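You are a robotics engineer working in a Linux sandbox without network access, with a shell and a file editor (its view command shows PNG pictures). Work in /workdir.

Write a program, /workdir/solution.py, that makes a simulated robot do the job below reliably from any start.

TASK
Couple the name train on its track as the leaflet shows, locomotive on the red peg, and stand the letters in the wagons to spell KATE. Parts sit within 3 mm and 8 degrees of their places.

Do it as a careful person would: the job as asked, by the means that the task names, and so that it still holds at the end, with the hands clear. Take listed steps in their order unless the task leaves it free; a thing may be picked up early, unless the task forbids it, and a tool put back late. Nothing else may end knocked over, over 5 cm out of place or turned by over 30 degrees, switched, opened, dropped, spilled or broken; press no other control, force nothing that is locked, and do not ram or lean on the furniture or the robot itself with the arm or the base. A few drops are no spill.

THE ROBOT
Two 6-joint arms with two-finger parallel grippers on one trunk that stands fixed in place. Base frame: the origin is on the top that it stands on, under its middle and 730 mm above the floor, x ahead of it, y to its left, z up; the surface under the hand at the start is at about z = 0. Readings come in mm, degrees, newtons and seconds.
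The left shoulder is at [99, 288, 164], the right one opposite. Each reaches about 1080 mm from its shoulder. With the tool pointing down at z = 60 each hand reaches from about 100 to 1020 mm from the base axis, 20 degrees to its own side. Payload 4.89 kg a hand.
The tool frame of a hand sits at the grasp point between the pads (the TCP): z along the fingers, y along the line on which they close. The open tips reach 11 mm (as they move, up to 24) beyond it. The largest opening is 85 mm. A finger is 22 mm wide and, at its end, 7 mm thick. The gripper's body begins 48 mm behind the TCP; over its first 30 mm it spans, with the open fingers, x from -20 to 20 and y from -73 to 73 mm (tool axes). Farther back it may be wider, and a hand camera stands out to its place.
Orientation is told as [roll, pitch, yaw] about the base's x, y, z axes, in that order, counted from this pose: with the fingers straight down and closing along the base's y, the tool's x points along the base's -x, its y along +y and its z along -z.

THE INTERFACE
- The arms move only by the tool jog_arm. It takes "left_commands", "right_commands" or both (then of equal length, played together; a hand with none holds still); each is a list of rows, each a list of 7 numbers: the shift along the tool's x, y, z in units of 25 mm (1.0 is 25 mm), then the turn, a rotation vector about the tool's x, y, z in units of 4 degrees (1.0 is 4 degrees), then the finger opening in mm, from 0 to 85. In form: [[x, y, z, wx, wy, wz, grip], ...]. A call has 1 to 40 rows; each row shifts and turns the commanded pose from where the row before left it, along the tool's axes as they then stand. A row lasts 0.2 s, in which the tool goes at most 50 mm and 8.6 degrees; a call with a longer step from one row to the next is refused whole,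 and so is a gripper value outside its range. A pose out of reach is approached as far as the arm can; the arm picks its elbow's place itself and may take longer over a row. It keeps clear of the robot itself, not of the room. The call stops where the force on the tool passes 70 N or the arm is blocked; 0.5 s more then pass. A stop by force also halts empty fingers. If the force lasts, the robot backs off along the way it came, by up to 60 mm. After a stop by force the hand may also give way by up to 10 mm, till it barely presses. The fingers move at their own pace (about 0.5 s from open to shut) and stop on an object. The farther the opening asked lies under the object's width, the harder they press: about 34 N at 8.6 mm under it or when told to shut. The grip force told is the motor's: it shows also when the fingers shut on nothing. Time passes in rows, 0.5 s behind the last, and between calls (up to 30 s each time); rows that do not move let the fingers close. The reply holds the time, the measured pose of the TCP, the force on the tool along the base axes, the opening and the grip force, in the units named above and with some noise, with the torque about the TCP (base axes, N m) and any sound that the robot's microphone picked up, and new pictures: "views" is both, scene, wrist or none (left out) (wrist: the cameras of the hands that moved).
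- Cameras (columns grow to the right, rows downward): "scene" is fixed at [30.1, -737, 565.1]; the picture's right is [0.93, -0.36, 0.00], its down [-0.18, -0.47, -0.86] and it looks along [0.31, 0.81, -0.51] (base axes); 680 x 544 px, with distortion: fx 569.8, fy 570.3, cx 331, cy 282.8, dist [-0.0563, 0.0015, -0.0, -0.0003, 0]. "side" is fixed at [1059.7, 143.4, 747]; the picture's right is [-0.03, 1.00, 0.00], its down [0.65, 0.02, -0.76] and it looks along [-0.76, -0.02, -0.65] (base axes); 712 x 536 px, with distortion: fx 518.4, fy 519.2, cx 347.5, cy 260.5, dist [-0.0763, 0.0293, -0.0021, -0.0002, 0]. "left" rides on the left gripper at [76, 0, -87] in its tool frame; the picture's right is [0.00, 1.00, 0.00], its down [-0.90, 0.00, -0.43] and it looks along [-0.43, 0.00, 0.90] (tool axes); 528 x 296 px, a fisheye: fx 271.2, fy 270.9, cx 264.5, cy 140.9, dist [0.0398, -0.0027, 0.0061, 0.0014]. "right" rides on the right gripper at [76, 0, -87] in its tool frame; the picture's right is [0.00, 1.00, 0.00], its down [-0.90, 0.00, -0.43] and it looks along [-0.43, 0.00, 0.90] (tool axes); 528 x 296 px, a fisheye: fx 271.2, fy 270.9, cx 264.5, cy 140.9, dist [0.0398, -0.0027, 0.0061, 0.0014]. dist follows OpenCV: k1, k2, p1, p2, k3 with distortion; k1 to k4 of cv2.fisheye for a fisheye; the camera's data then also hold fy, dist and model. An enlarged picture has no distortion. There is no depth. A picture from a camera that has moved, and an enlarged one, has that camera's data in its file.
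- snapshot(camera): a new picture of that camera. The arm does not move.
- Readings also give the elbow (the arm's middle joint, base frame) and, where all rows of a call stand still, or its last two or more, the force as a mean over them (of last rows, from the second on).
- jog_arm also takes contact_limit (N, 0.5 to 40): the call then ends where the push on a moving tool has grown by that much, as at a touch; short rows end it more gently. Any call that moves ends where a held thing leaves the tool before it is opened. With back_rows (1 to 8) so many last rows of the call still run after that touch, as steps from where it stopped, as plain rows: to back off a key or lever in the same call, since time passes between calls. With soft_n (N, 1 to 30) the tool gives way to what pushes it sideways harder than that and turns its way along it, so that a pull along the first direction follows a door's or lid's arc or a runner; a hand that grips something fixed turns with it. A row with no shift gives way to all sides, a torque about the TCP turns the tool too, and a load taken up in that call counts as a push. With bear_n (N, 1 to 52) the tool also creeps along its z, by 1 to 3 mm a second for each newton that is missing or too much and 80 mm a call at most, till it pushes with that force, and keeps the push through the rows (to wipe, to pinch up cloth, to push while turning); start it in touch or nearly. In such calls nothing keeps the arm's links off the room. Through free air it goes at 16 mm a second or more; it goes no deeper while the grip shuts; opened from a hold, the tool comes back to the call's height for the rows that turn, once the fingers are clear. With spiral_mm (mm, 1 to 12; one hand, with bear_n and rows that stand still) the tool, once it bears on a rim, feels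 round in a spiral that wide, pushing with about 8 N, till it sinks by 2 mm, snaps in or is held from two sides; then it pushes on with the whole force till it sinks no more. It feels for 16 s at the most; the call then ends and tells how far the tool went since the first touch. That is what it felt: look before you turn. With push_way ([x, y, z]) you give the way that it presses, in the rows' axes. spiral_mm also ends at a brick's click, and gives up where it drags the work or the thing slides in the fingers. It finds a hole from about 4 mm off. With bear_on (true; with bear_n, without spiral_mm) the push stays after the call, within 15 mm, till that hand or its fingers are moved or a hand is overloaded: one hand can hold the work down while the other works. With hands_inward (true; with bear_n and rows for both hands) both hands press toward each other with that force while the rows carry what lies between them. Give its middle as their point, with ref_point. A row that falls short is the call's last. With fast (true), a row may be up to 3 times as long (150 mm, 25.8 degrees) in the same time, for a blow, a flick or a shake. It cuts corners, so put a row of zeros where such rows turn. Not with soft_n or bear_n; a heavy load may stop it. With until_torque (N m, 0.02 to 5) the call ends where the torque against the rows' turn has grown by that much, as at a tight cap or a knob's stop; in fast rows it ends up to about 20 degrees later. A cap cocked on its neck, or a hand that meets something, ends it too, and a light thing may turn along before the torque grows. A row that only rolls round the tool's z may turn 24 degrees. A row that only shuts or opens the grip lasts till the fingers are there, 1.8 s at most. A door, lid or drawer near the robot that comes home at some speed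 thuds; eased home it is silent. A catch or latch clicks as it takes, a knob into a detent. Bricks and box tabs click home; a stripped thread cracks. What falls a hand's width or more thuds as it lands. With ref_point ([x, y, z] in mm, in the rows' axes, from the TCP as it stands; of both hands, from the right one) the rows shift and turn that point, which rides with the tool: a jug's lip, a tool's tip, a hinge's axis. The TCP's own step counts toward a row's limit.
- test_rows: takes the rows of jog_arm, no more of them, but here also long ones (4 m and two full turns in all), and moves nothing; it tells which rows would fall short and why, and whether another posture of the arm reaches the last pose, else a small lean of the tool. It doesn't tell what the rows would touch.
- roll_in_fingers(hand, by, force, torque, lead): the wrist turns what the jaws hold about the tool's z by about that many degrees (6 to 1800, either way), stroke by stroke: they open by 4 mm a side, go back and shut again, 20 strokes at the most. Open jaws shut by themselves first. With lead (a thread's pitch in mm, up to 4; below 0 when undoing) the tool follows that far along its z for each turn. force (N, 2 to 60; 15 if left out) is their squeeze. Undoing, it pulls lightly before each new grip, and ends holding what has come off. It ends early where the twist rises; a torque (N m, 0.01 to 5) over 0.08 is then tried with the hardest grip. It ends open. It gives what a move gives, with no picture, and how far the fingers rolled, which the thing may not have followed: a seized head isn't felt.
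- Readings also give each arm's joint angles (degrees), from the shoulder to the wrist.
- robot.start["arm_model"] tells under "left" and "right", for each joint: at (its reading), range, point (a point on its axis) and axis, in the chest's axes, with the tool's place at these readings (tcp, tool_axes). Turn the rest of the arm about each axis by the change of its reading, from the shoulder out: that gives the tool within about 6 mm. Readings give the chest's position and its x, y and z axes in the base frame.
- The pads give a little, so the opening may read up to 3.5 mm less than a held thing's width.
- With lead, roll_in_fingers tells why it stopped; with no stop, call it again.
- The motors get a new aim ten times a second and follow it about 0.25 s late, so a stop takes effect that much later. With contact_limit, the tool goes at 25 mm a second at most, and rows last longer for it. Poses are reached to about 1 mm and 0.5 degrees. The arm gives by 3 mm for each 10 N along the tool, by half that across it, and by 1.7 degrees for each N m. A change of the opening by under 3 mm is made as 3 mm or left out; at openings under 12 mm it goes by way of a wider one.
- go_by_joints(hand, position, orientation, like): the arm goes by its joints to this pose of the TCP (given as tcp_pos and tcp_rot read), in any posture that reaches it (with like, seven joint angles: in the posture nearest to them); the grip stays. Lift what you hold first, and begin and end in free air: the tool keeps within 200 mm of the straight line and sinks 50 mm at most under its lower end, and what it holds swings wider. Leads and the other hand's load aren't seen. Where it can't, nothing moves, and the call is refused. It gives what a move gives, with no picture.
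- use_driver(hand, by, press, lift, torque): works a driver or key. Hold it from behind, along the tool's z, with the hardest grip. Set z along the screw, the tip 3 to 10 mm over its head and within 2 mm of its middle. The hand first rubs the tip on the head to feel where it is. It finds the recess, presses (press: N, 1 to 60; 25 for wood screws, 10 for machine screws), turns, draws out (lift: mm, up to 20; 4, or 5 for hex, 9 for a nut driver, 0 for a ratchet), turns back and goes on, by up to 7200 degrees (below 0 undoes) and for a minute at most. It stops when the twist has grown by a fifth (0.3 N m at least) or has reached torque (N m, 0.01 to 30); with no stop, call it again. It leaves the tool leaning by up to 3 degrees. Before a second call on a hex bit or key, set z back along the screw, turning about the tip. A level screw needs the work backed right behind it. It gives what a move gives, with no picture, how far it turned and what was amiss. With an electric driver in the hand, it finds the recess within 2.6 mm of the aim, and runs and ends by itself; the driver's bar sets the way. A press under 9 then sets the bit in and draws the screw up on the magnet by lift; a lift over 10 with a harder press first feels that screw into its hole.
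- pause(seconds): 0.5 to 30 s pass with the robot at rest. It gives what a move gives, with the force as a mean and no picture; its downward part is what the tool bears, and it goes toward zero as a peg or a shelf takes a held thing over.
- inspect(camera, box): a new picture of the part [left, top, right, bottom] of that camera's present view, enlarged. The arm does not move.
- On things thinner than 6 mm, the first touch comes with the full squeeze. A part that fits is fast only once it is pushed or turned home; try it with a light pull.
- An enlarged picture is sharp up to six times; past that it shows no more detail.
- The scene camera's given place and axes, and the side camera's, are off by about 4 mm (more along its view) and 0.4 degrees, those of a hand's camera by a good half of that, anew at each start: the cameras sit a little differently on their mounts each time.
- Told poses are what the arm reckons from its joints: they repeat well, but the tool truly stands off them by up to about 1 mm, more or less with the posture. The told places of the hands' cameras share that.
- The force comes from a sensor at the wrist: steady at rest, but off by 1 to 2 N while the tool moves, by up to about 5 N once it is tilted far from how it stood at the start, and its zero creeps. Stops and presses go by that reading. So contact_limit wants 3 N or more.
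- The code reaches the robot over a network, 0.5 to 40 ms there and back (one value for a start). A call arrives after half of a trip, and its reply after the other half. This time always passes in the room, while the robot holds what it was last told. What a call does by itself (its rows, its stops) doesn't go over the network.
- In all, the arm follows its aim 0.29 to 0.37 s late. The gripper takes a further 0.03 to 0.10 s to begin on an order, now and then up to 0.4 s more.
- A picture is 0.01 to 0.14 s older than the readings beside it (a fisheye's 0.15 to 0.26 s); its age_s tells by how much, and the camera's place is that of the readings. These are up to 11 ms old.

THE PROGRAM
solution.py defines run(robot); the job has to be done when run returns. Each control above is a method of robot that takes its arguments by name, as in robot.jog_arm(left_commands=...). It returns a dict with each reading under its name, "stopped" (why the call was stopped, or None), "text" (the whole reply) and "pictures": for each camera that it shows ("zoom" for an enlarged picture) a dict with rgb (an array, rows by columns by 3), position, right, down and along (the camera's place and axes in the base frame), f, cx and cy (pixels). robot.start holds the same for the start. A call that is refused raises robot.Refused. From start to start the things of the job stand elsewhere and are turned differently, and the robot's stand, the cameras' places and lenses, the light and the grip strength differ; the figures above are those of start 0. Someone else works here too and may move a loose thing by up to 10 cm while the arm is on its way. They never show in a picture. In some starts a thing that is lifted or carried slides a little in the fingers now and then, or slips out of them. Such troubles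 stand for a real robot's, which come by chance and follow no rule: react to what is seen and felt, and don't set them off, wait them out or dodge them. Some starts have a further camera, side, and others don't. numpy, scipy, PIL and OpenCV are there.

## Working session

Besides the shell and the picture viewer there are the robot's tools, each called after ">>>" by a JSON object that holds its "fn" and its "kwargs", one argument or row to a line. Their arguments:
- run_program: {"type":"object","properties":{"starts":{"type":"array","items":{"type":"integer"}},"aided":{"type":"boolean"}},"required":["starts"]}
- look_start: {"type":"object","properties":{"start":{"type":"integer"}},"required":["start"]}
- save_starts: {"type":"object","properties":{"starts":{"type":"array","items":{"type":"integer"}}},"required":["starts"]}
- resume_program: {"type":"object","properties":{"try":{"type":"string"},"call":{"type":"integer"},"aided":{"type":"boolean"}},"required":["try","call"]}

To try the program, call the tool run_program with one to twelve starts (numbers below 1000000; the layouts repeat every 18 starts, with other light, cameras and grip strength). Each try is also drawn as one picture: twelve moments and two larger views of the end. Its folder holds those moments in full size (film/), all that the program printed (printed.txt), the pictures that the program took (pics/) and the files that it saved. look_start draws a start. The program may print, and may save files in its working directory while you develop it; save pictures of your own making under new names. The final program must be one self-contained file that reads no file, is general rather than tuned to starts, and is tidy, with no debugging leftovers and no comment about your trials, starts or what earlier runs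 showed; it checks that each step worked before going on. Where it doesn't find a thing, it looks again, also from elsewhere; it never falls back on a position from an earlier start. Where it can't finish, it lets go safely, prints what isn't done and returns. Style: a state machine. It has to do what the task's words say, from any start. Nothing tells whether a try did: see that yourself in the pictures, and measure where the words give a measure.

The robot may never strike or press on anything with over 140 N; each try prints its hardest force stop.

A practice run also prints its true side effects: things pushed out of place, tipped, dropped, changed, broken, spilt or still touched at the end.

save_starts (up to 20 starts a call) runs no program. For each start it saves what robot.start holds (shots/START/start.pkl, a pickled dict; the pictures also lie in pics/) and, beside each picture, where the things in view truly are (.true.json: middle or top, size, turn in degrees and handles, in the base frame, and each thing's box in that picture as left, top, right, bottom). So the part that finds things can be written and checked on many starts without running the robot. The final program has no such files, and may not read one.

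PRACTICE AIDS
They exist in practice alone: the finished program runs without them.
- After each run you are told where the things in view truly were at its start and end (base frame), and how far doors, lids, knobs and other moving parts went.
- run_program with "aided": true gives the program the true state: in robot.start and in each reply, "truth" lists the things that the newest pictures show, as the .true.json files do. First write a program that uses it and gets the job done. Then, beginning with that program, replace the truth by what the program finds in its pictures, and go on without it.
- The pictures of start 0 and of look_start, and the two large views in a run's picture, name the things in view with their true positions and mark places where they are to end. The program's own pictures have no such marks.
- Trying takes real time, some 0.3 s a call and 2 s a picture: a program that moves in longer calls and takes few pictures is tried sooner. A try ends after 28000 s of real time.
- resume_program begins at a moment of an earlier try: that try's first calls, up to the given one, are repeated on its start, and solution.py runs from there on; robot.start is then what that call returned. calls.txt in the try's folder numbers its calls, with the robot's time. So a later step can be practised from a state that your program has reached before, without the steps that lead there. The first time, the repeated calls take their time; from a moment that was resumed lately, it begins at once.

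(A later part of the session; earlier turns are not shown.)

View /workdir/runs/017_start88/film.png

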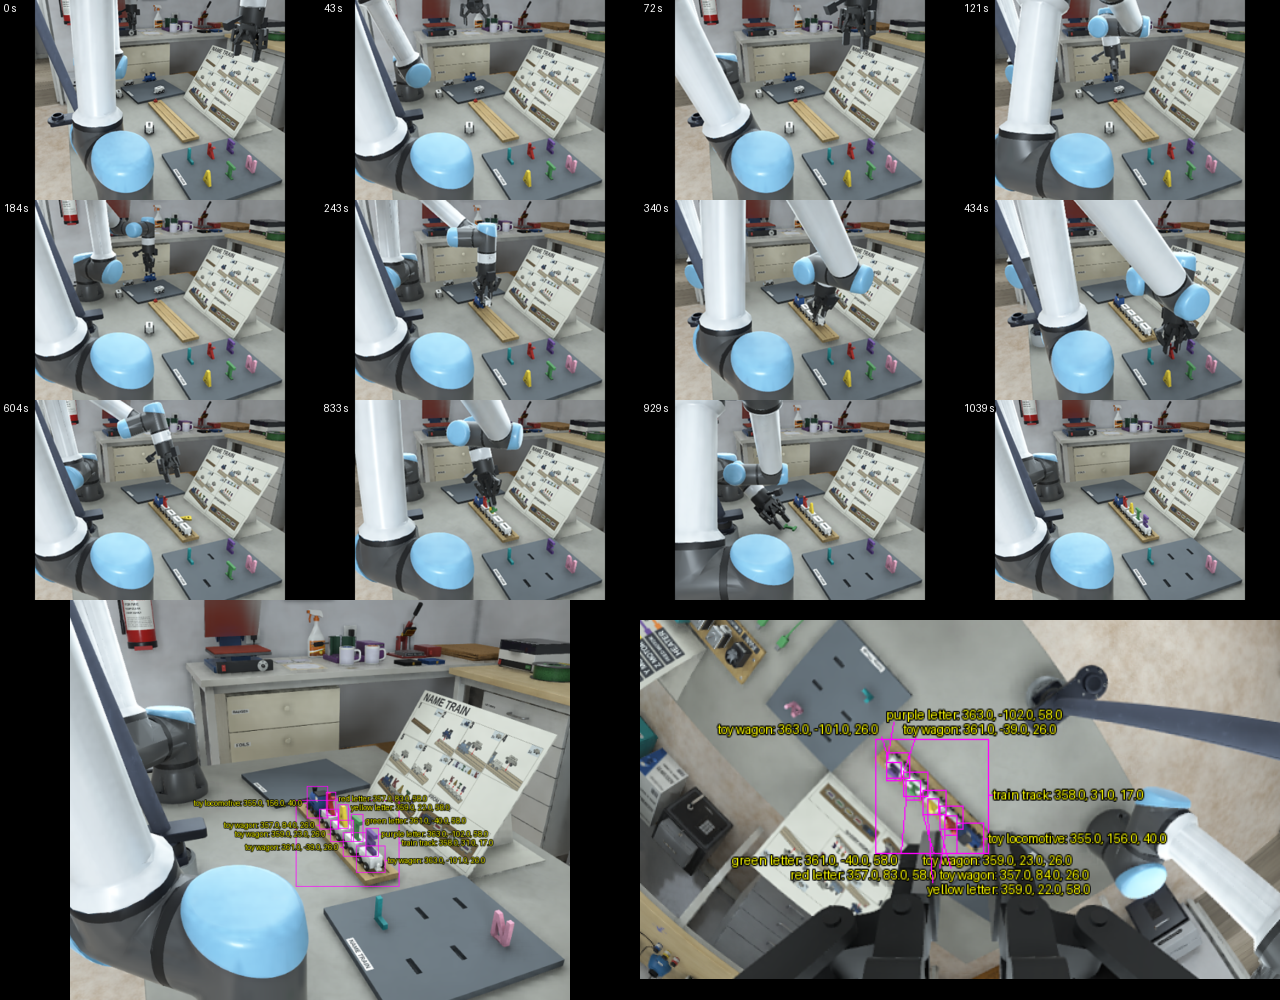

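```bash
cd /workdir && ls && ls dev src && wc -l src/* && cat dev/build.sh && cat dev/r.sh
```

```text
dev
pics
runs
shots
solution.py
src
start0
dev:
a.png
an_mast.py
an_mast2.py
an_reach.py
an_reach2.py
an_reach3.py
b.png
build.sh
common.py
ed.py
falls1.pkl
falls2.pkl
h_cal.py
h_col.py
h_flip.py
h_load.py
h_rev.py
h_sup.py
lib0.py
loco_fit.pkl
m.sh
m0.png
m1.png
m_let.py
m_wagon.py
meas.py
mk_falls.py
mk_real.py
mont.py
o_drop.py
o_fall.py
o_grasp.py
o_move.py
o_plan.py
r.sh
real.pkl
rep.py
slid.py
summ.py
t.sh
t_mast.py
t_reach.py
t_survey.py
trace.py
track_fit.pkl
v_board.py
v_disc.py
v_leaflet.py
v_survey.py
wagon_fit.pkl
x.py

src:
a_geometry.py
b_parts.py
c_vision.py
d_arm.py
e_cell.py
f_job.py
  251 src/a_geometry.py
  130 src/b_parts.py
  277 src/c_vision.py
  352 src/d_arm.py
  410 src/e_cell.py
  420 src/f_job.py
 1840 total
#!/bin/sh
cd /workdir && cat src/a_geometry.py src/b_parts.py src/c_vision.py src/d_arm.py src/e_cell.py src/f_job.py "$@" > solution.py && python3 -c "import solution" && wc -l solution.py
#!/bin/sh
# r.sh script args...
cd /workdir; f=$1; shift
python3 -c "import sys; sys.path.insert(0,'dev'); exec(compile(open('dev/$f').read(),'$f','exec'))" "$@"
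```

```bash
cd /workdir && cat src/a_geometry.py src/b_parts.py
```

```text
"""Builds the name train: the locomotive on the red peg, four wagons behind it, then K, A, T and E.

Every part is found by fitting a model of its edges and colours to pictures of the hand cameras.
A state machine takes one part after the other from where it lies to its place, and looks at the
result of each step before it goes on. Lengths are in mm; a pose is a 4 x 4 matrix.
"""
import contextlib
import functools
import itertools
from collections import Counter
from dataclasses import dataclass

import cv2
import numpy as np
from numpy.lib.stride_tricks import sliding_window_view
from numpy.linalg import inv as inverse
from scipy.linalg import block_diag
from scipy.optimize import least_squares
from scipy.spatial import ConvexHull
from scipy.spatial.distance import cdist
from scipy.spatial.transform import Rotation

X, Y, Z = np.eye(3)

# The shades of each colour: the hue, how far it may be off, and the least saturation. Strong light pales them.
COLOURS = {'red': [(2, 14, 0.55), (3, 7, 0.42)], 'wood': [(37, 12, 0.3)], 'yellow': [(50, 14, 0.52), (58, 8, 0.33)],
           'green': [(124, 26, 0.26)], 'teal': [(182, 18, 0.4)], 'blue': [(219, 16, 0.45)],
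           'purple': [(270, 22, 0.28), (274, 14, 0.22)], 'pink': [(343, 17, 0.22)]}
PAINTS = ['white', 'black', 'grey', *COLOURS]


# ---------------------------------------------------------------------------------- geometry

def unit(v):
    v = np.asarray(v, float)
    return v / np.maximum(np.linalg.norm(v, axis=-1, keepdims=True), 1e-9)


def turn(axis, degrees):
    return cv2.Rodrigues(unit(axis) * np.radians(degrees))[0]


def swing(a, b):
    """The least rotation that takes direction a to direction b."""
    axis = np.cross(a, b)
    return turn(axis if np.linalg.norm(axis) > 1e-6 else X, angle_between(a, b))


def angle_between(a, b):
    return np.degrees(np.arccos(np.clip(unit(a) @ unit(b), -1, 1)))


def pose(position=(0, 0, 0), rotation=np.eye(3)):
    result = np.eye(4)
    result[:3, :3], result[:3, 3] = rotation, position
    return result


def apply(p, points):
    return np.asarray(points, float) @ p[:3, :3].T + p[:3, 3]


def shifted(p, shift):
    return pose(p[:3, 3] + shift, p[:3, :3])


def from_twist(twist):
    """The pose given by a shift in mm and a rotation vector in degrees."""
    return pose(twist[:3], cv2.Rodrigues(np.radians(twist[3:]))[0])


def to_twist(p):
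    return np.concatenate([p[:3, 3], Rotation.from_matrix(p[:3, :3]).as_rotvec(degrees=True)])


def gap(a, b):
    """How far two poses are apart, in mm and in degrees."""
    cosine = ((a[:3, :3] * b[:3, :3]).sum() - 1) / 2
    return np.linalg.norm(a[:3, 3] - b[:3, 3]), np.degrees(np.arccos(min(max(cosine, -1), 1)))


def within(a, b, distance, angle):
    return np.all(np.less_equal(gap(a, b), (distance, angle)))


def nudged(p, twist, pivot):
    """The pose shifted along the base axes and turned about the pivot."""
    return pose(pivot) @ from_twist(twist) @ pose(-pivot) @ p


def offset_of(p, origin, pivot):
    """The twist by which nudged takes origin to p."""
    return to_twist(pose(-pivot) @ p @ inverse(origin) @ pose(pivot))


def box(xs, ys, zs):
    return np.array(list(itertools.product(xs, ys, zs)), float)


def lathe(axis, centre, profile, sides=20):
    """Corners of a round body about axis 0, 1 or 2; the profile lists (height, radius)."""
    angles = np.arange(sides) * 2 * np.pi / sides
    points = [(r * np.cos(a), r * np.sin(a), h) for h, r in profile for a in angles]
    return np.roll(points, axis - 2, axis=1) + centre


def beads(a, b, radius, count):
    """A row of balls (x, y, z, radius) from a to b."""
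    balls = np.full((count, 4), float(radius))
    balls[:, :3] = a + np.outer(np.arange(count) / (count - 1), np.subtract(b, a))
    return balls


class Solid:
    """A convex body of one paint, less any convex hollows."""

    def __init__(self, paint, corners, *hollows):
        self.paint = paint
        self.hulls = [ConvexHull(points) for points in (corners, *hollows)]
        self.planes = [np.unique(hull.equations.round(6), axis=0) for hull in self.hulls]
        self.middle = (corners.min(0) + corners.max(0)) / 2
        self.radius = np.linalg.norm(corners - self.middle, axis=1).max()

    def distance(self, points):
        """About how far points are outside the body, rather too little; below zero inside."""
        body, *hollows = [points @ p[:, :3].T + p[:, 3] for p in self.planes]
        most, slant = body.max(1, keepdims=True), (self.planes[0][body.argmax(1), :3] @ self.planes[0][:, :3].T)
        beyond = ((body - slant * most) / np.sqrt(np.maximum(1 - slant ** 2, 1e-3))).max(1)
        outside = np.where(most[:, 0] > 0, np.hypot(most[:, 0], beyond.clip(0)), most[:, 0])
        return np.max([outside] + [-hollow.max(1) for hollow in hollows], axis=0)

    def blocks(self, points, eye):
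        """Whether the lines from these points to the eye pass through the body."""
        def span(planes, grown):
            slope = (eye - points) @ planes[:, :3].T
            slope[np.abs(slope) < 1e-9] = 1e-9
            reach = (grown - points @ planes[:, :3].T - planes[:, 3]) / slope
            return np.where(slope < 0, reach, 0).max(1).clip(0), np.where(slope > 0, reach, 1).min(1).clip(max=1)

        enter, leave = span(self.planes[0], -0.08)
        blocked = leave > enter
        for planes in self.planes[1:]:
            hollow_enter, hollow_leave = span(planes, 0.08)
            blocked &= (hollow_enter > enter) | (hollow_leave < leave)
        return blocked


class Body:
    """Several solids that stand in the way of hands and of sight."""

    def __init__(self, solids):
        self.solids = solids
        self.corners = np.vstack([s.hulls[0].points for s in solids])
        self.middle = (self.corners.min(0) + self.corners.max(0)) / 2
        self.radius = np.linalg.norm(self.corners - self.middle, axis=1).max()

    def distance(self, points):
        return np.min([s.distance(points) for s in self.solids], axis=0)

    def hides(self, points, eye):
        def passing(part):
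            offsets = part.middle - points
            return (offsets ** 2).sum(1) - (offsets * rays).sum(1) ** 2 < part.radius ** 2

        rays = unit(eye - points)
        hidden = np.zeros(len(points), bool)
        for solid in self.solids if passing(self).any() else ():
            near = passing(solid) & ~hidden
            if near.any():
                hidden[near] = solid.blocks(points[near], eye)
        return hidden


class Shape(Body):
    """A body with points along its edges and on its skin, by which it is known in a picture.

    It is searched for by what lies within extent of its landmark; rests lists the directions that
    can point up when it lies at rest.
    """

    def __init__(self, solids, spacing, rests, landmark=None, extent=None):
        super().__init__(solids)
        self.rests = unit(rests)
        self.landmark = self.middle if landmark is None else np.array(landmark, float)
        self.extent = extent or self.radius
        self.sample_edges(spacing)
        self.sample_skin(2 * spacing)
        self.sketches = {}

    def lying(self, spot, rotation):
        """The pose in which it touches the table when turned so, with its middle over the spot."""
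        return pose(np.r_[spot - rotation[:2] @ self.middle, -(self.corners @ rotation[2]).min()], rotation)

    def sample_edges(self, spacing):
        rows = []
        for hull in (hull for solid in self.solids for hull in solid.hulls):
            normals = hull.equations[:, :3]
            for face, neighbours in enumerate(hull.neighbors):
                for corner, other in enumerate(neighbours):
                    if other > face and normals[face] @ normals[other] < 0.9999:
                        a, b = hull.points[np.delete(hull.simplices[face], corner)]
                        count = max(1, round(np.linalg.norm(b - a) / spacing))
                        weight = np.linalg.norm(b - a) / count / spacing
                        rows += [np.r_[a + (b - a) * (i + 0.5) / count, unit(b - a), normals[face], normals[other], weight]
                                 for i in range(count)]
        rows = np.array(rows)
        points, tangents, first, second = np.split(rows[:, :12], 4, axis=1)
        sharp = (first * second).sum(1) < 0.7
        across = np.cross(tangents, first)
        filled = np.mean([self.distance(points + 0.2 * (np.cos(a) * first + np.sin(a) * across)) < 0
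                          for a in (np.arange(24) + 0.5) * np.pi / 12], axis=0)
        real = (filled > 0.05) & (filled < 0.95) & np.where(sharp, np.abs(filled - 0.5) > 0.07, filled < 0.6)
        self.edges, self.tangents, self.weights = points[real], tangents[real], rows[real, 12]
        self.faces, self.sharp = (first[real], second[real]), sharp[real]

    def sample_skin(self, spacing):
        random = np.random.default_rng(0)
        rows, paints = [], []
        for solid in self.solids:
            hull = solid.hulls[0]
            triangles = hull.points[hull.simplices]
            areas = np.linalg.norm(np.cross(*(triangles[:, 1:] - triangles[:, :1]).swapaxes(0, 1)), axis=1)
            faces = random.choice(len(areas), int(hull.area / spacing ** 2) + 1, p=areas / areas.sum())
            shares = random.dirichlet(np.ones(3), len(faces))
            rows.append(np.c_[np.einsum('ij,ijk->ik', shares, triangles[faces]), hull.equations[faces, :3]])
            paints += [PAINTS.index(solid.paint)] * len(faces)
        rows = np.vstack(rows)
        outside = np.abs(self.distance(rows[:, :3])) < 0.01
        self.skin, self.normals, self.paints = rows[outside, :3], rows[outside, 3:], np.array(paints)[outside]

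    def edges_from(self, eye):
        """Indices of the edge points that show from this place."""
        facing = [((eye - self.edges) * normals).sum(1) > 0 for normals in self.faces]
        edges = np.flatnonzero(self.sharp | (facing[0] != facing[1]))
        return edges[~self.hides(self.edges[edges], eye)]

    def sketch_from(self, direction):
        """Indices of a few evenly spread edge and skin points that show from this direction, a tuple."""
        def pick(indices, points, weights, count):
            total = np.cumsum(weights * (np.linalg.norm(points - self.landmark, axis=1) <= self.extent))
            return indices[np.searchsorted(total, np.linspace(0.005, 0.995, count) * total[-1])]

        if direction not in self.sketches:
            ray = unit(np.add(direction, 0.02))
            eye = self.landmark + 8 * self.extent * ray
            edges, skin = self.edges_from(eye), np.flatnonzero(self.normals @ ray > 0)
            skin = skin[~self.hides(self.skin[skin], eye)]
            breadths = self.weights[edges] * np.linalg.norm(np.cross(self.tangents[edges], ray), axis=1)
            self.sketches[direction] = (pick(edges, self.edges[edges], breadths, 110),
                                        pick(skin, self.skin[skin], self.normals[skin] @ ray, 50))
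        return self.sketches[direction]


# ------------------------------------------------------------------------------------- parts
# A part's x runs toward the tail of the train, as the name reads; z is up from its underside.

WORD = 'KATE'
TWO_FACED = 'AT'
TRACK_PEG = -165.0
GROOVE_FLOOR = 10.6
SLOT_FLOOR = 21.0
HITCH = {'locomotive': 41.0, 'wagon': 31.0}
BOARD_HEIGHT = 12.0
LETTER_PAINTS = {'K': 'red', 'A': 'yellow', 'T': 'green', 'E': 'purple', 'L': 'teal', 'N': 'pink'}


def peg(paint, x, base):
    return Solid(paint, lathe(2, (x, 0, base), [(0, 3), (8.9, 3), (10.4, 1.5)]))


def running_gear(paint, hitch, axles):
    """The ring in front, the tongue with its peg behind, and the wheels."""
    solids = [Solid(paint, lathe(2, (-hitch, 0, 0), [(12.6, 6.9), (16.6, 6.9)]),
                    lathe(2, (-hitch, 0, 0), [(12.59, 3.55), (16.61, 3.55)])),
              Solid(paint, box((5.8 - hitch, 9 - hitch), (-4, 4), (12.6, 16.6))),
              Solid(paint, box((hitch - 9, hitch + 5), (-5, 5), (8.4, 11.9))), peg(paint, hitch, 11.9)]
    for x, side in itertools.product(axles, (-1, 1)):
        centre = (x, 16.5 * side, 9)
        solids += [Solid('black', lathe(1, centre, [(-2.3, 7), (-1.1, 8.95), (1.1, 8.95), (2.3, 7)], 16)),
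                   Solid(paint, lathe(1, centre, [(0, 3.15), (2.55 * side, 3.15)], 12))]
    return solids


def wagon_shape():
    body = Solid('white', box((-23, 23), (-13, 13), (8.4, 30)), box((-15.43, 15.43), (-4.35, 4.35), (SLOT_FLOOR, 30.01)))
    return Shape([body] + running_gear('white', HITCH['wagon'], (-14, 14)), 1.2, [Z, Y - 0.42 * Z, -Y - 0.42 * Z, -Z])


def locomotive_shape():
    return Shape([Solid('blue', box((-33, 33), (-13, 13), (8.4, 19.2))),
                  Solid('blue', box((7.3, 31.9), (-12.8, 12.8), (18, 55))),
                  Solid('blue', lathe(0, (0, 0, 30), [(-32.3, 9), (-29.3, 11.6), (8, 11.6)], 24)),
                  Solid('black', box((5.1, 32.9), (-13.9, 13.9), (54.7, 57))),
                  Solid('black', lathe(2, (-21.2, 0, 0), [(38, 3.95), (56.1, 6.1)])),
                  Solid('white', box((12.9, 26.3), (-13.1, 13.1), (38, 49.4)))]
                 + running_gear('blue', HITCH['locomotive'], (-22, 0, 22)), 1.5, [Z, Y - 0.1 * Z, -Y - 0.1 * Z, -Z])


def letter_shape(letter):
    """A foot that fits a slot, and strokes given by their left and right ends below and above."""
    strokes = {'K': [(9, -17, -9, 51, -17, -9), (9, 7, 17, 32, -8.5, 1.5), (26, -16.3, -6.3, 51, 7, 17)],
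               'A': [(9, -17, -8.5, 51, -4, 4), (9, 8.5, 17, 51, -4, 4), (17.3, -8, 8, 24.4, -8, 8)],
               'T': [(8, -4.5, 4.5, 50, -4.5, 4.5), (43, -17, 17, 51, -17, 17)],
               'E': [(9, -15, -7, 51, -15, -7), (9, -15, 15, 17, -15, 15), (26, -15, 10, 34, -15, 10),
                     (43, -15, 15, 51, -15, 15)],
               'L': [(9, -15, -7, 51, -15, -7), (9, -15, 15, 17, -15, 15)],
               'N': [(9, -17, -9, 51, -17, -9), (9, 9, 17, 51, 9, 17), (9, 8, 17, 51, -17, -8)]}[letter]
    pieces = [np.vstack([box((-15, 15), (-4, 4), (1, 9)), box((-14, 14), (-3, 3), (0,))])]
    pieces += [np.vstack([box(s[1:3], (-4, 4), s[:1]), box(s[4:], (-4, 4), s[3:4])]) for s in strokes]
    taper = 0.31 * Z * (letter == 'A')
    return Shape([Solid(LETTER_PAINTS[letter], piece) for piece in pieces], 0.9, [Z, X - taper, -X - taper, Y, -Y, -Z])


def track_shape():
    grooves = [box((-158, 174), (13.4 * side, 19.7 * side), (GROOVE_FLOOR, 13.61)) for side in (-1, 1)]
    return Shape([Solid('wood', box((-180, 180), (-35, 35), (1.5, 13.6)), *grooves),
                  Solid('red', box((-175.9, -160.1), (-7.9, 7.9), (12, 22.6))), peg('red', TRACK_PEG, 22.6)],
                 1.8, [Z], landmark=(TRACK_PEG, 0, 22.6), extent=110)


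def leaflet_shape():
    """The sheet with the stand behind it, as one wedge on its front edge."""
    return Shape([Solid('white', np.vstack([box((-210, 210), (0, 193), (0,)), box((-210, 210), (153,), (264,))]))], 10, [Z])


SHAPES = {'wagon': wagon_shape(), 'locomotive': locomotive_shape(), 'track': track_shape(), 'leaflet': leaflet_shape(),
          'board': Shape([Solid('grey', box((-120, 120), (-140, 140), (0, BOARD_HEIGHT)))], 8, [Z]),
          **{letter: letter_shape(letter) for letter in LETTER_PAINTS}}


class Thing:
    """Something on the table as last seen: how well it matched, what share of it showed, its pose's spread."""

    def __init__(self, kind, where, shape=None):
        self.kind, self.pose, self.shape = kind, where, shape or SHAPES[kind]
        self.merit, self.shown, self.spread = 0.0, 0.0, None

    @property
    def middle(self):
        return apply(self.pose, self.shape.middle)

    @property
    def landmark(self):
        return apply(self.pose, self.shape.landmark)

    @property
    def corners(self):
        return apply(self.pose, self.shape.corners)

    @property
    def tilt(self):
        return angle_between(self.pose[:3, 2], Z)

    @property
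    def sides(self):
        """The bearings from which one of its long sides shows well."""
        return np.degrees(np.arctan2(self.pose[1, 1], self.pose[0, 1])) + np.array([-40, -20, 20, 40, 140, 160, 200, 220])

    @property
    def balls(self):
        """Small balls along its edges."""
        return np.insert(apply(self.pose, self.shape.edges[::25]), 3, 2.0, axis=1)

    def half_turned(self, axis=Z):
        """Its pose after half a turn about this axis of its own."""
        return self.pose @ nudged(pose(), np.r_[0, 0, 0, 180 * axis], self.shape.middle * Z)

    def hides(self, points, eye):
        back = inverse(self.pose)
        return self.shape.hides(apply(back, points), apply(back, eye))

    def room_to(self, balls):
        """The least distance from these balls, up to 40 mm."""
        near = balls[np.linalg.norm(balls[:, :3] - self.middle, axis=1) < self.shape.radius + balls[:, 3] + 40]
        if not len(near):
            return 40.0
        return min(40.0, (self.shape.distance(apply(inverse(self.pose), near[:, :3])) - near[:, 3]).min())


def best_of(things):
    return max(things, key=lambda thing: thing.merit, default=None)
```

```bash
cd /workdir && cat src/c_vision.py
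```

```text
# ------------------------------------------------------------------------------------ vision
# A spread is the covariance of a twist about a thing's landmark: mm along, then degrees about, the base axes.

SLANTS = 12
GOOD_ENOUGH, PLAIN = 0.36, 0.42


def spread_of(slack, axes=np.eye(3)):
    """The spread of a pose that may be off by so much along and about these axes."""
    both = np.kron(np.eye(2), axes)
    return both @ np.diag(np.square(slack, dtype=float)) @ both.T


LOOSE = spread_of([20, 20, 8, 15, 15, 20])
LEVEL = spread_of([20, 20, 2, 0.3, 0.3, 10])
ARM_ERROR = spread_of([0.4, 0.4, 0.4, 0.1, 0.1, 0.1])


def ramp(values, low, high):
    return np.clip((values - low) / (high - low), 0, 1)


def blur(image, sigma):
    return cv2.GaussianBlur(image, (0, 0), sigma, borderType=cv2.BORDER_REPLICATE)


def firmness(normals, lengths):
    """How much edge there is, with edges of a rare direction counting for more."""
    return np.sqrt(abs(np.linalg.det(normals.T * lengths @ normals + 0.03 * lengths.sum() * np.eye(2))))


@functools.cache
def resting_poses(kind):
    """Poses about the landmark, turned all round: on each of its rests, and a loose part also any other way up."""
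    shape = SHAPES[kind]
    attitudes = [swing(up, Z) for up in shape.rests]
    for tilt, way in itertools.product(range(0, 180, 4), range(0, 360, 5)) if kind != 'track' else ():
        attitude = turn(Y, tilt) @ turn(Z, way)
        if (np.array(attitudes)[:, 2] @ attitude[2]).max() < np.cos(np.radians(17)):
            attitudes.append(attitude)
    turns = [turn(Z, yaw) for yaw in range(0, 360, 2 if kind == 'track' else 12)]
    return np.array([pose(-yaw @ attitude @ shape.landmark, yaw @ attitude) for attitude in attitudes for yaw in turns])


class View:
    """One picture, with the pose of its camera and the things that may hide others in it."""

    def __init__(self, picture, camera, blockers=()):
        self.camera, self.eye, self.blockers = camera, camera[:3, 3], list(blockers)
        self.focus, self.centre = picture['f'], np.array([picture['cx'], picture['cy']])
        self.image = blur(picture['rgb'].astype(np.float32), 0.8)
        self.size = np.array(self.image.shape[1::-1])
        self.brightness = blur(self.image.mean(2), 8) + 30
        self.paints = self.paint_maps()
        self.glare = ramp(np.median(self.image, axis=2), 225, 250)

    def paint_maps(self):
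        """For each paint, how much each pixel looks like it, with the light's own colour taken out."""
        pixels = self.image[::4, ::4].reshape(-1, 3) + 1
        paleness = pixels.min(1) / pixels.max(1)
        greys = pixels[paleness >= np.percentile(paleness, 65)]
        balanced = blur(self.image, 0.8) / np.median(greys / greys.mean(1, keepdims=True), axis=0)
        hue, saturation, value = cv2.split(cv2.cvtColor(balanced, cv2.COLOR_RGB2HSV))
        around = cv2.blur(value, (121, 121)) + 1
        maps = [ramp(saturation, 0.4, 0.25) * ramp(value / around, 0.5, 1.1),
                ramp(saturation, 0.6, 0.4) * ramp(value / np.maximum(around, value.mean()), 0.85, 0.55),
                ramp(saturation, 0.5, 0.35) * ramp(value / value.mean(), 1.1, 0.95)]
        for shades in COLOURS.values():
            likenesses = [ramp(np.abs((hue - middle + 180) % 360 - 180), 1.3 * spread, 0.7 * spread)
                          * ramp(saturation, least - 0.07, least + 0.04) for middle, spread, least in shades]
            maps.append(np.max(likenesses, axis=0) * ramp(value, 10, 25))
        return np.array(maps, np.float32)

    def project(self, points):
        local = apply(inverse(self.camera), points)
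        return self.focus * local[..., :2] / np.maximum(local[..., 2:], 1) + self.centre

    def point_at(self, pixel, height):
        ray = self.camera[:3, :3] @ np.r_[(pixel - self.centre) / self.focus, 1]
        return self.eye + ray * (height - self.eye[2]) / min(ray[2], -0.05)

    def scale_at(self, point):
        """Pixels to the mm."""
        return self.focus / max((point - self.eye) @ self.camera[:3, 2], 1)

    def shows(self, points, but=None):
        pixels = self.project(points)
        shown = ((pixels > 3) & (pixels < self.size - 4)).all(1)
        for blocker in self.blockers:
            if blocker is not but and shown.any():
                shown[shown] = ~blocker.hides(points[shown], self.eye)
        return shown

    def sample(self, image, pixels):
        return cv2.remap(image, pixels.astype(np.float32), None, cv2.INTER_LINEAR, borderMode=cv2.BORDER_REPLICATE)

    def spots(self, kind, height):
        """Places at this height where the picture has the colours of such a thing, the likeliest first."""
        shape = SHAPES[kind]
        scale = self.scale_at(self.point_at(self.size / 2, height))
        if kind == 'wagon':
            grey = self.image.min(2)
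            relief = ramp(np.abs(blur(grey, scale) - blur(grey, 3 * scale)) / self.brightness, 0.02, 0.12)
            evidence, least = blur(relief * self.paints[:2].max(0), 11 * scale), 0.15
        else:
            paint = {'locomotive': 'blue', 'track': 'red', **LETTER_PAINTS}[kind]
            evidence, least = blur(self.paints[PAINTS.index(paint)], min(0.22 * shape.radius, 9) * scale), 0.12
        window = np.ones((int(30 * scale) | 1,) * 2, np.uint8)
        peaks = np.argwhere((evidence > least) & (evidence == cv2.dilate(evidence, window)))
        peaks = sorted(peaks, key=lambda peak: -evidence[tuple(peak)])[:10]
        return [point for point in (self.point_at(peak[::-1], height) for peak in peaks) if self.shows(point[None])[0]]

    def layers(self, corner, pitch, count):
        """A square cut from the picture: where it has edges of each slant, then each paint."""
        grid = corner + pitch * np.stack(np.meshgrid(np.arange(count), np.arange(count)), axis=-1)
        patch = self.sample(blur(self.image, 0.4 * pitch), grid) / self.sample(self.brightness, grid)[..., None]
        down, right = np.gradient(patch, axis=(0, 1))
        xx, yy, xy = (right * right).sum(2), (down * down).sum(2), (right * down).sum(2)
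        strength, slant = ramp(np.sqrt(xx + yy), 0.02, 0.14) ** 0.7, np.arctan2(2 * xy, xx - yy)
        edges = [strength * ramp(np.cos(slant - 2 * np.pi * i / SLANTS), 0.3, 0.9) for i in range(SLANTS)]
        edges = [blur(cv2.dilate(layer.astype(np.float32), np.ones((2, 2))), 0.8) for layer in edges]
        layers = np.array(edges + [self.sample(paint, grid) for paint in self.paints])
        layers[:, ((grid < 0) | (grid > self.size - 1)).any(2)] = 0.3
        return (255 * layers).astype(np.uint8)

    def match(self, shape, poses, radius, count):
        """The few poses whose sketch suits the picture best when slid over the table by up to radius."""
        rotations, origins = np.asarray(poses)[:, :3, :3], np.asarray(poses)[:, :3, 3]
        places = rotations @ shape.landmark + origins
        scale = self.scale_at(places.mean(0))
        pitch = max(1.0, scale * shape.extent / 32)
        slide = int(radius * scale / pitch) + 1
        half = int((1.4 * shape.extent + np.ptp(places, axis=0).max() / 2) * scale / pitch) + slide
        corner = self.project(places.mean(0)) - half * pitch
        windows = sliding_window_view(self.layers(corner, pitch, 2 * half + 1), (2 * slide + 1,) * 2, axis=(1, 2))

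        directions = unit(np.einsum('nij,ni->nj', rotations, self.eye - places))
        edges, skin = map(np.array, zip(*(shape.sketch_from(tuple(key)) for key in np.round(4 * directions))))
        points = np.hstack([shape.edges[edges], shape.skin[skin], shape.edges[edges] + shape.tangents[edges]])
        pixels, ahead = np.split(self.project(points @ rotations.swapaxes(1, 2) + origins[:, None]), [-edges.shape[1]], axis=1)
        along = ahead - pixels[:, :edges.shape[1]]
        slants = np.round(np.arctan2(along[..., 0], -along[..., 1]) * SLANTS / np.pi).astype(int) % SLANTS
        layers = np.hstack([slants, SLANTS + shape.paints[skin]])
        cells = np.clip(np.round((pixels - corner) / pitch).astype(int) - slide, 0, windows.shape[1] - 1)
        scores = np.array([windows[layer, cell[:, 1], cell[:, 0]].sum(0, dtype=np.uint16).ravel() for layer, cell in zip(layers, cells)])
        centred = pixels - pixels.mean(1, keepdims=True)
        areas = np.linalg.det(centred.swapaxes(1, 2) @ centred)

        chosen = []
        for i in np.argsort(-(scores.max(1) * areas ** 0.05)):
            slid = (np.array(divmod(scores[i].argmax(), 2 * slide + 1)[::-1]) - slide) * pitch
            p = shifted(poses[i], self.point_at(self.project(places[i]) + slid, places[i, 2]) - places[i])
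            if not any(within(p, other, shape.extent / 8, 700 / shape.radius) for other in chosen):
                chosen.append(p)
            if len(chosen) == count:
                break
        return chosen

    def edge_offsets(self, pixels, normals, reach):
        """How far along each normal the nearest good edge lies, and how plain it is."""
        steps = np.arange(-reach - 2, reach + 3)
        lines = pixels[:, None] + steps[:, None] * normals[:, None]
        aside = normals[:, None, ::-1] * (1, -1)
        first, second = self.sample(self.image, lines + aside), self.sample(self.image, lines - aside)
        across = np.linalg.norm((first + second)[:, 2:] - (first + second)[:, :-2], axis=2) / 2
        along = np.linalg.norm(first - second, axis=2)[:, 2:-2]
        before, here, after = across[:, :-2], across[:, 1:-1], across[:, 2:]
        plain = ramp(here / self.sample(self.brightness, pixels[:, None]), 0.025, 0.12) * ramp(along / (here + 1e-3), 0.6, 0.3)
        plain *= (here >= before) & (here > after)
        best = np.arange(len(pixels)), (plain * np.exp(-(steps[2:-2] / reach) ** 2)).argmax(1)
        bend = np.minimum(before[best] - 2 * here[best] + after[best], -1e-3)
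        return steps[2:-2][best[1]] + np.clip(0.5 * (before[best] - after[best]) / bend, -1, 1), plain[best]

    def edge_terms(self, thing, edges):
        """Of edge points: their pixels and normals, how a twist moves them, and the length they stand for."""
        points = apply(thing.pose, thing.shape.edges[edges])
        pixels = self.project(points)
        along = self.project(points + thing.shape.tangents[edges] @ thing.pose[:3, :3].T) - pixels
        normals = unit(along[:, ::-1] * (1, -1))
        local = apply(inverse(self.camera), points)
        slopes = np.column_stack([normals, -(normals * local[:, :2]).sum(1) / local[:, 2]]) * self.focus / local[:, 2:]
        slopes = slopes @ self.camera[:3, :3].T
        lengths = thing.shape.weights[edges] * np.linalg.norm(along, axis=1) * local[:, 2] / self.focus
        return pixels, normals, np.hstack([slopes, np.radians(np.cross(points - thing.landmark, slopes))]), lengths

    def draw_on(self, thing, edges, reaches, start, spread):
        """Moves the thing so that these edges meet those of the picture; tells what share of them do."""
        stiffness = inverse(spread)
        for reach in reaches:
            pixels, normals, slopes, lengths = self.edge_terms(thing, edges)
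            offsets, plain = self.edge_offsets(pixels, normals, reach)
            weights = lengths * plain / (1 + (3 * offsets / reach) ** 2) / reach ** 2
            # Blur makes a thing seem a little larger or smaller, so that is given a term of its own.
            slopes = np.column_stack([slopes, slopes[:, :3] @ (thing.landmark - self.eye)])
            information = slopes.T @ (weights[:, None] * slopes) + block_diag(stiffness, 0.006 ** -2)
            pull = slopes.T @ (weights * offsets) - np.append(stiffness @ offset_of(thing.pose, start, thing.landmark), 0)
            thing.pose = nudged(thing.pose, np.linalg.solve(information, pull)[:6], thing.landmark)
        thing.spread = inverse(information)[:6, :6]
        return firmness(normals, lengths * plain * np.exp(-(offsets / 1.3) ** 2)) / (firmness(normals, lengths) + 0.1)

    def widest_reach(self, thing):
        return int(np.clip(0.1 * min(thing.shape.extent, 120) * self.scale_at(thing.landmark), 5, 16))

    def fit(self, known, spread, start=None):
        """The thing as this picture shows it, given that it lies within the spread of the start pose."""
        start = known.pose if start is None else start
        thing = Thing(known.kind, start)
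        widest = min(self.widest_reach(thing), 3 + int(2.5 * np.sqrt(spread.diagonal()[:3].max()) * self.scale_at(thing.landmark)))
        for reaches in ((widest, widest, widest * 2 // 3 + 1, widest // 2 + 2), (4, 3, 3, 3)):
            edges = thing.shape.edges_from(apply(inverse(thing.pose), self.eye))
            shown = self.shows(apply(thing.pose, thing.shape.edges[edges]), but=known)
            if shown.sum() < 25:
                return thing
            met = self.draw_on(thing, edges[shown], reaches, start, spread)
        thing.shown = shown.mean()
        thing.merit = met * self.likeness(thing, known)
        return thing

    def likeness(self, thing, known):
        """How well the picture has the thing's paints (or glare) on it, and not its colour around it."""
        shape = thing.shape
        skin = shape.sketch_from(tuple(np.round(4 * unit((self.eye - thing.landmark) @ thing.pose[:3, :3]))))[1]
        points = apply(thing.pose, shape.skin[skin])
        shown = self.shows(points, but=known)
        if not shown.any():
            return 1.0
        columns, rows = self.project(points[shown]).round().astype(int).T
        painted = np.maximum(self.paints[shape.paints[skin][shown], rows, columns], 0.7 * self.glare[rows, columns]).mean()
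        if thing.kind not in LETTER_PAINTS:
            return ramp(painted, 0.1, 0.6)
        covered = np.zeros(self.size[::-1], np.uint8)
        for solid in shape.solids:
            outline = self.project(apply(thing.pose, solid.hulls[0].points)).round().astype(np.int32)
            cv2.fillConvexPoly(covered, cv2.convexHull(outline), 1)
        outside = cv2.distanceTransform(1 - covered, cv2.DIST_L2, 3)
        colour = self.paints[shape.paints[0]]
        spilt = colour[(outside > 2) & (outside < 12 * self.scale_at(thing.middle))].sum()
        return ramp(painted, 0.1, 0.7) * (1 - spilt / (spilt + painted * covered.sum() + 1)) ** 2

    def find(self, known, poses, radius, spread, count=8):
        """The thing as best fitted near any of these poses."""
        trials = []
        for start in self.match(known.shape, poses, radius, count):
            thing = Thing(known.kind, start)
            edges = thing.shape.sketch_from(tuple(np.round(4 * unit((self.eye - thing.landmark) @ start[:3, :3]))))[0]
            widest = self.widest_reach(thing)
            trials.append((self.draw_on(thing, edges, (widest, widest // 2 + 2, 4, 3), start, spread / 2), thing.pose))
        trials.sort(key=lambda trial: -trial[0])
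        fits = [self.fit(known, spread, p) for met, p in trials[:4] if met >= 0.7 * trials[0][0]]
        return max(fits, key=lambda thing: thing.merit * min(1, thing.shown + 0.3))

    def discover(self, kind):
        """All things of this kind that show."""
        spread, radius, least = (LEVEL, 12, 0.15) if kind == 'track' else (LOOSE, 22, 0.6 if kind in HITCH else 0.4)
        spots = self.spots(kind, SHAPES[kind].landmark[2] + (0 if kind == 'track' else BOARD_HEIGHT / 2))
        things = [self.find(Thing(kind, None), pose(spot) @ resting_poses(kind), radius, spread) for spot in spots]
        found = []
        for thing in (thing for thing in things if thing.merit > 0.7 * GOOD_ENOUGH):
            fits = [thing] + [self.fit(thing, spread / 4, thing.half_turned(axis)) for axis in (X, Y, Z) if kind != 'track']
            for fit in fits:
                fit.merit *= min(1, fit.shown + 0.7 - least) * (fit.shown > least)
            found.append(best_of(fits))
        return [thing for thing in found if thing.merit > GOOD_ENOUGH]

    def clutter(self, spots, radius):
        """For each of these spots on the table that shows, how strong the edges are round it."""
        steps = np.arange(-radius, radius + 1, 1.5)
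        square = box(steps, steps, (BOARD_HEIGHT / 2,)).reshape(len(steps), -1, 3)
        grey, strengths = np.log(self.image.mean(2) + 10), {}
        for spot in spots:
            points = square + (*spot, 0)
            if self.shows(points[::12, ::12].reshape(-1, 3)).all():
                patch = blur(self.sample(grey, self.project(points)), 1.0)
                strengths[spot] = np.percentile(np.hypot(*np.gradient(patch)), 99)
        return strengths
```

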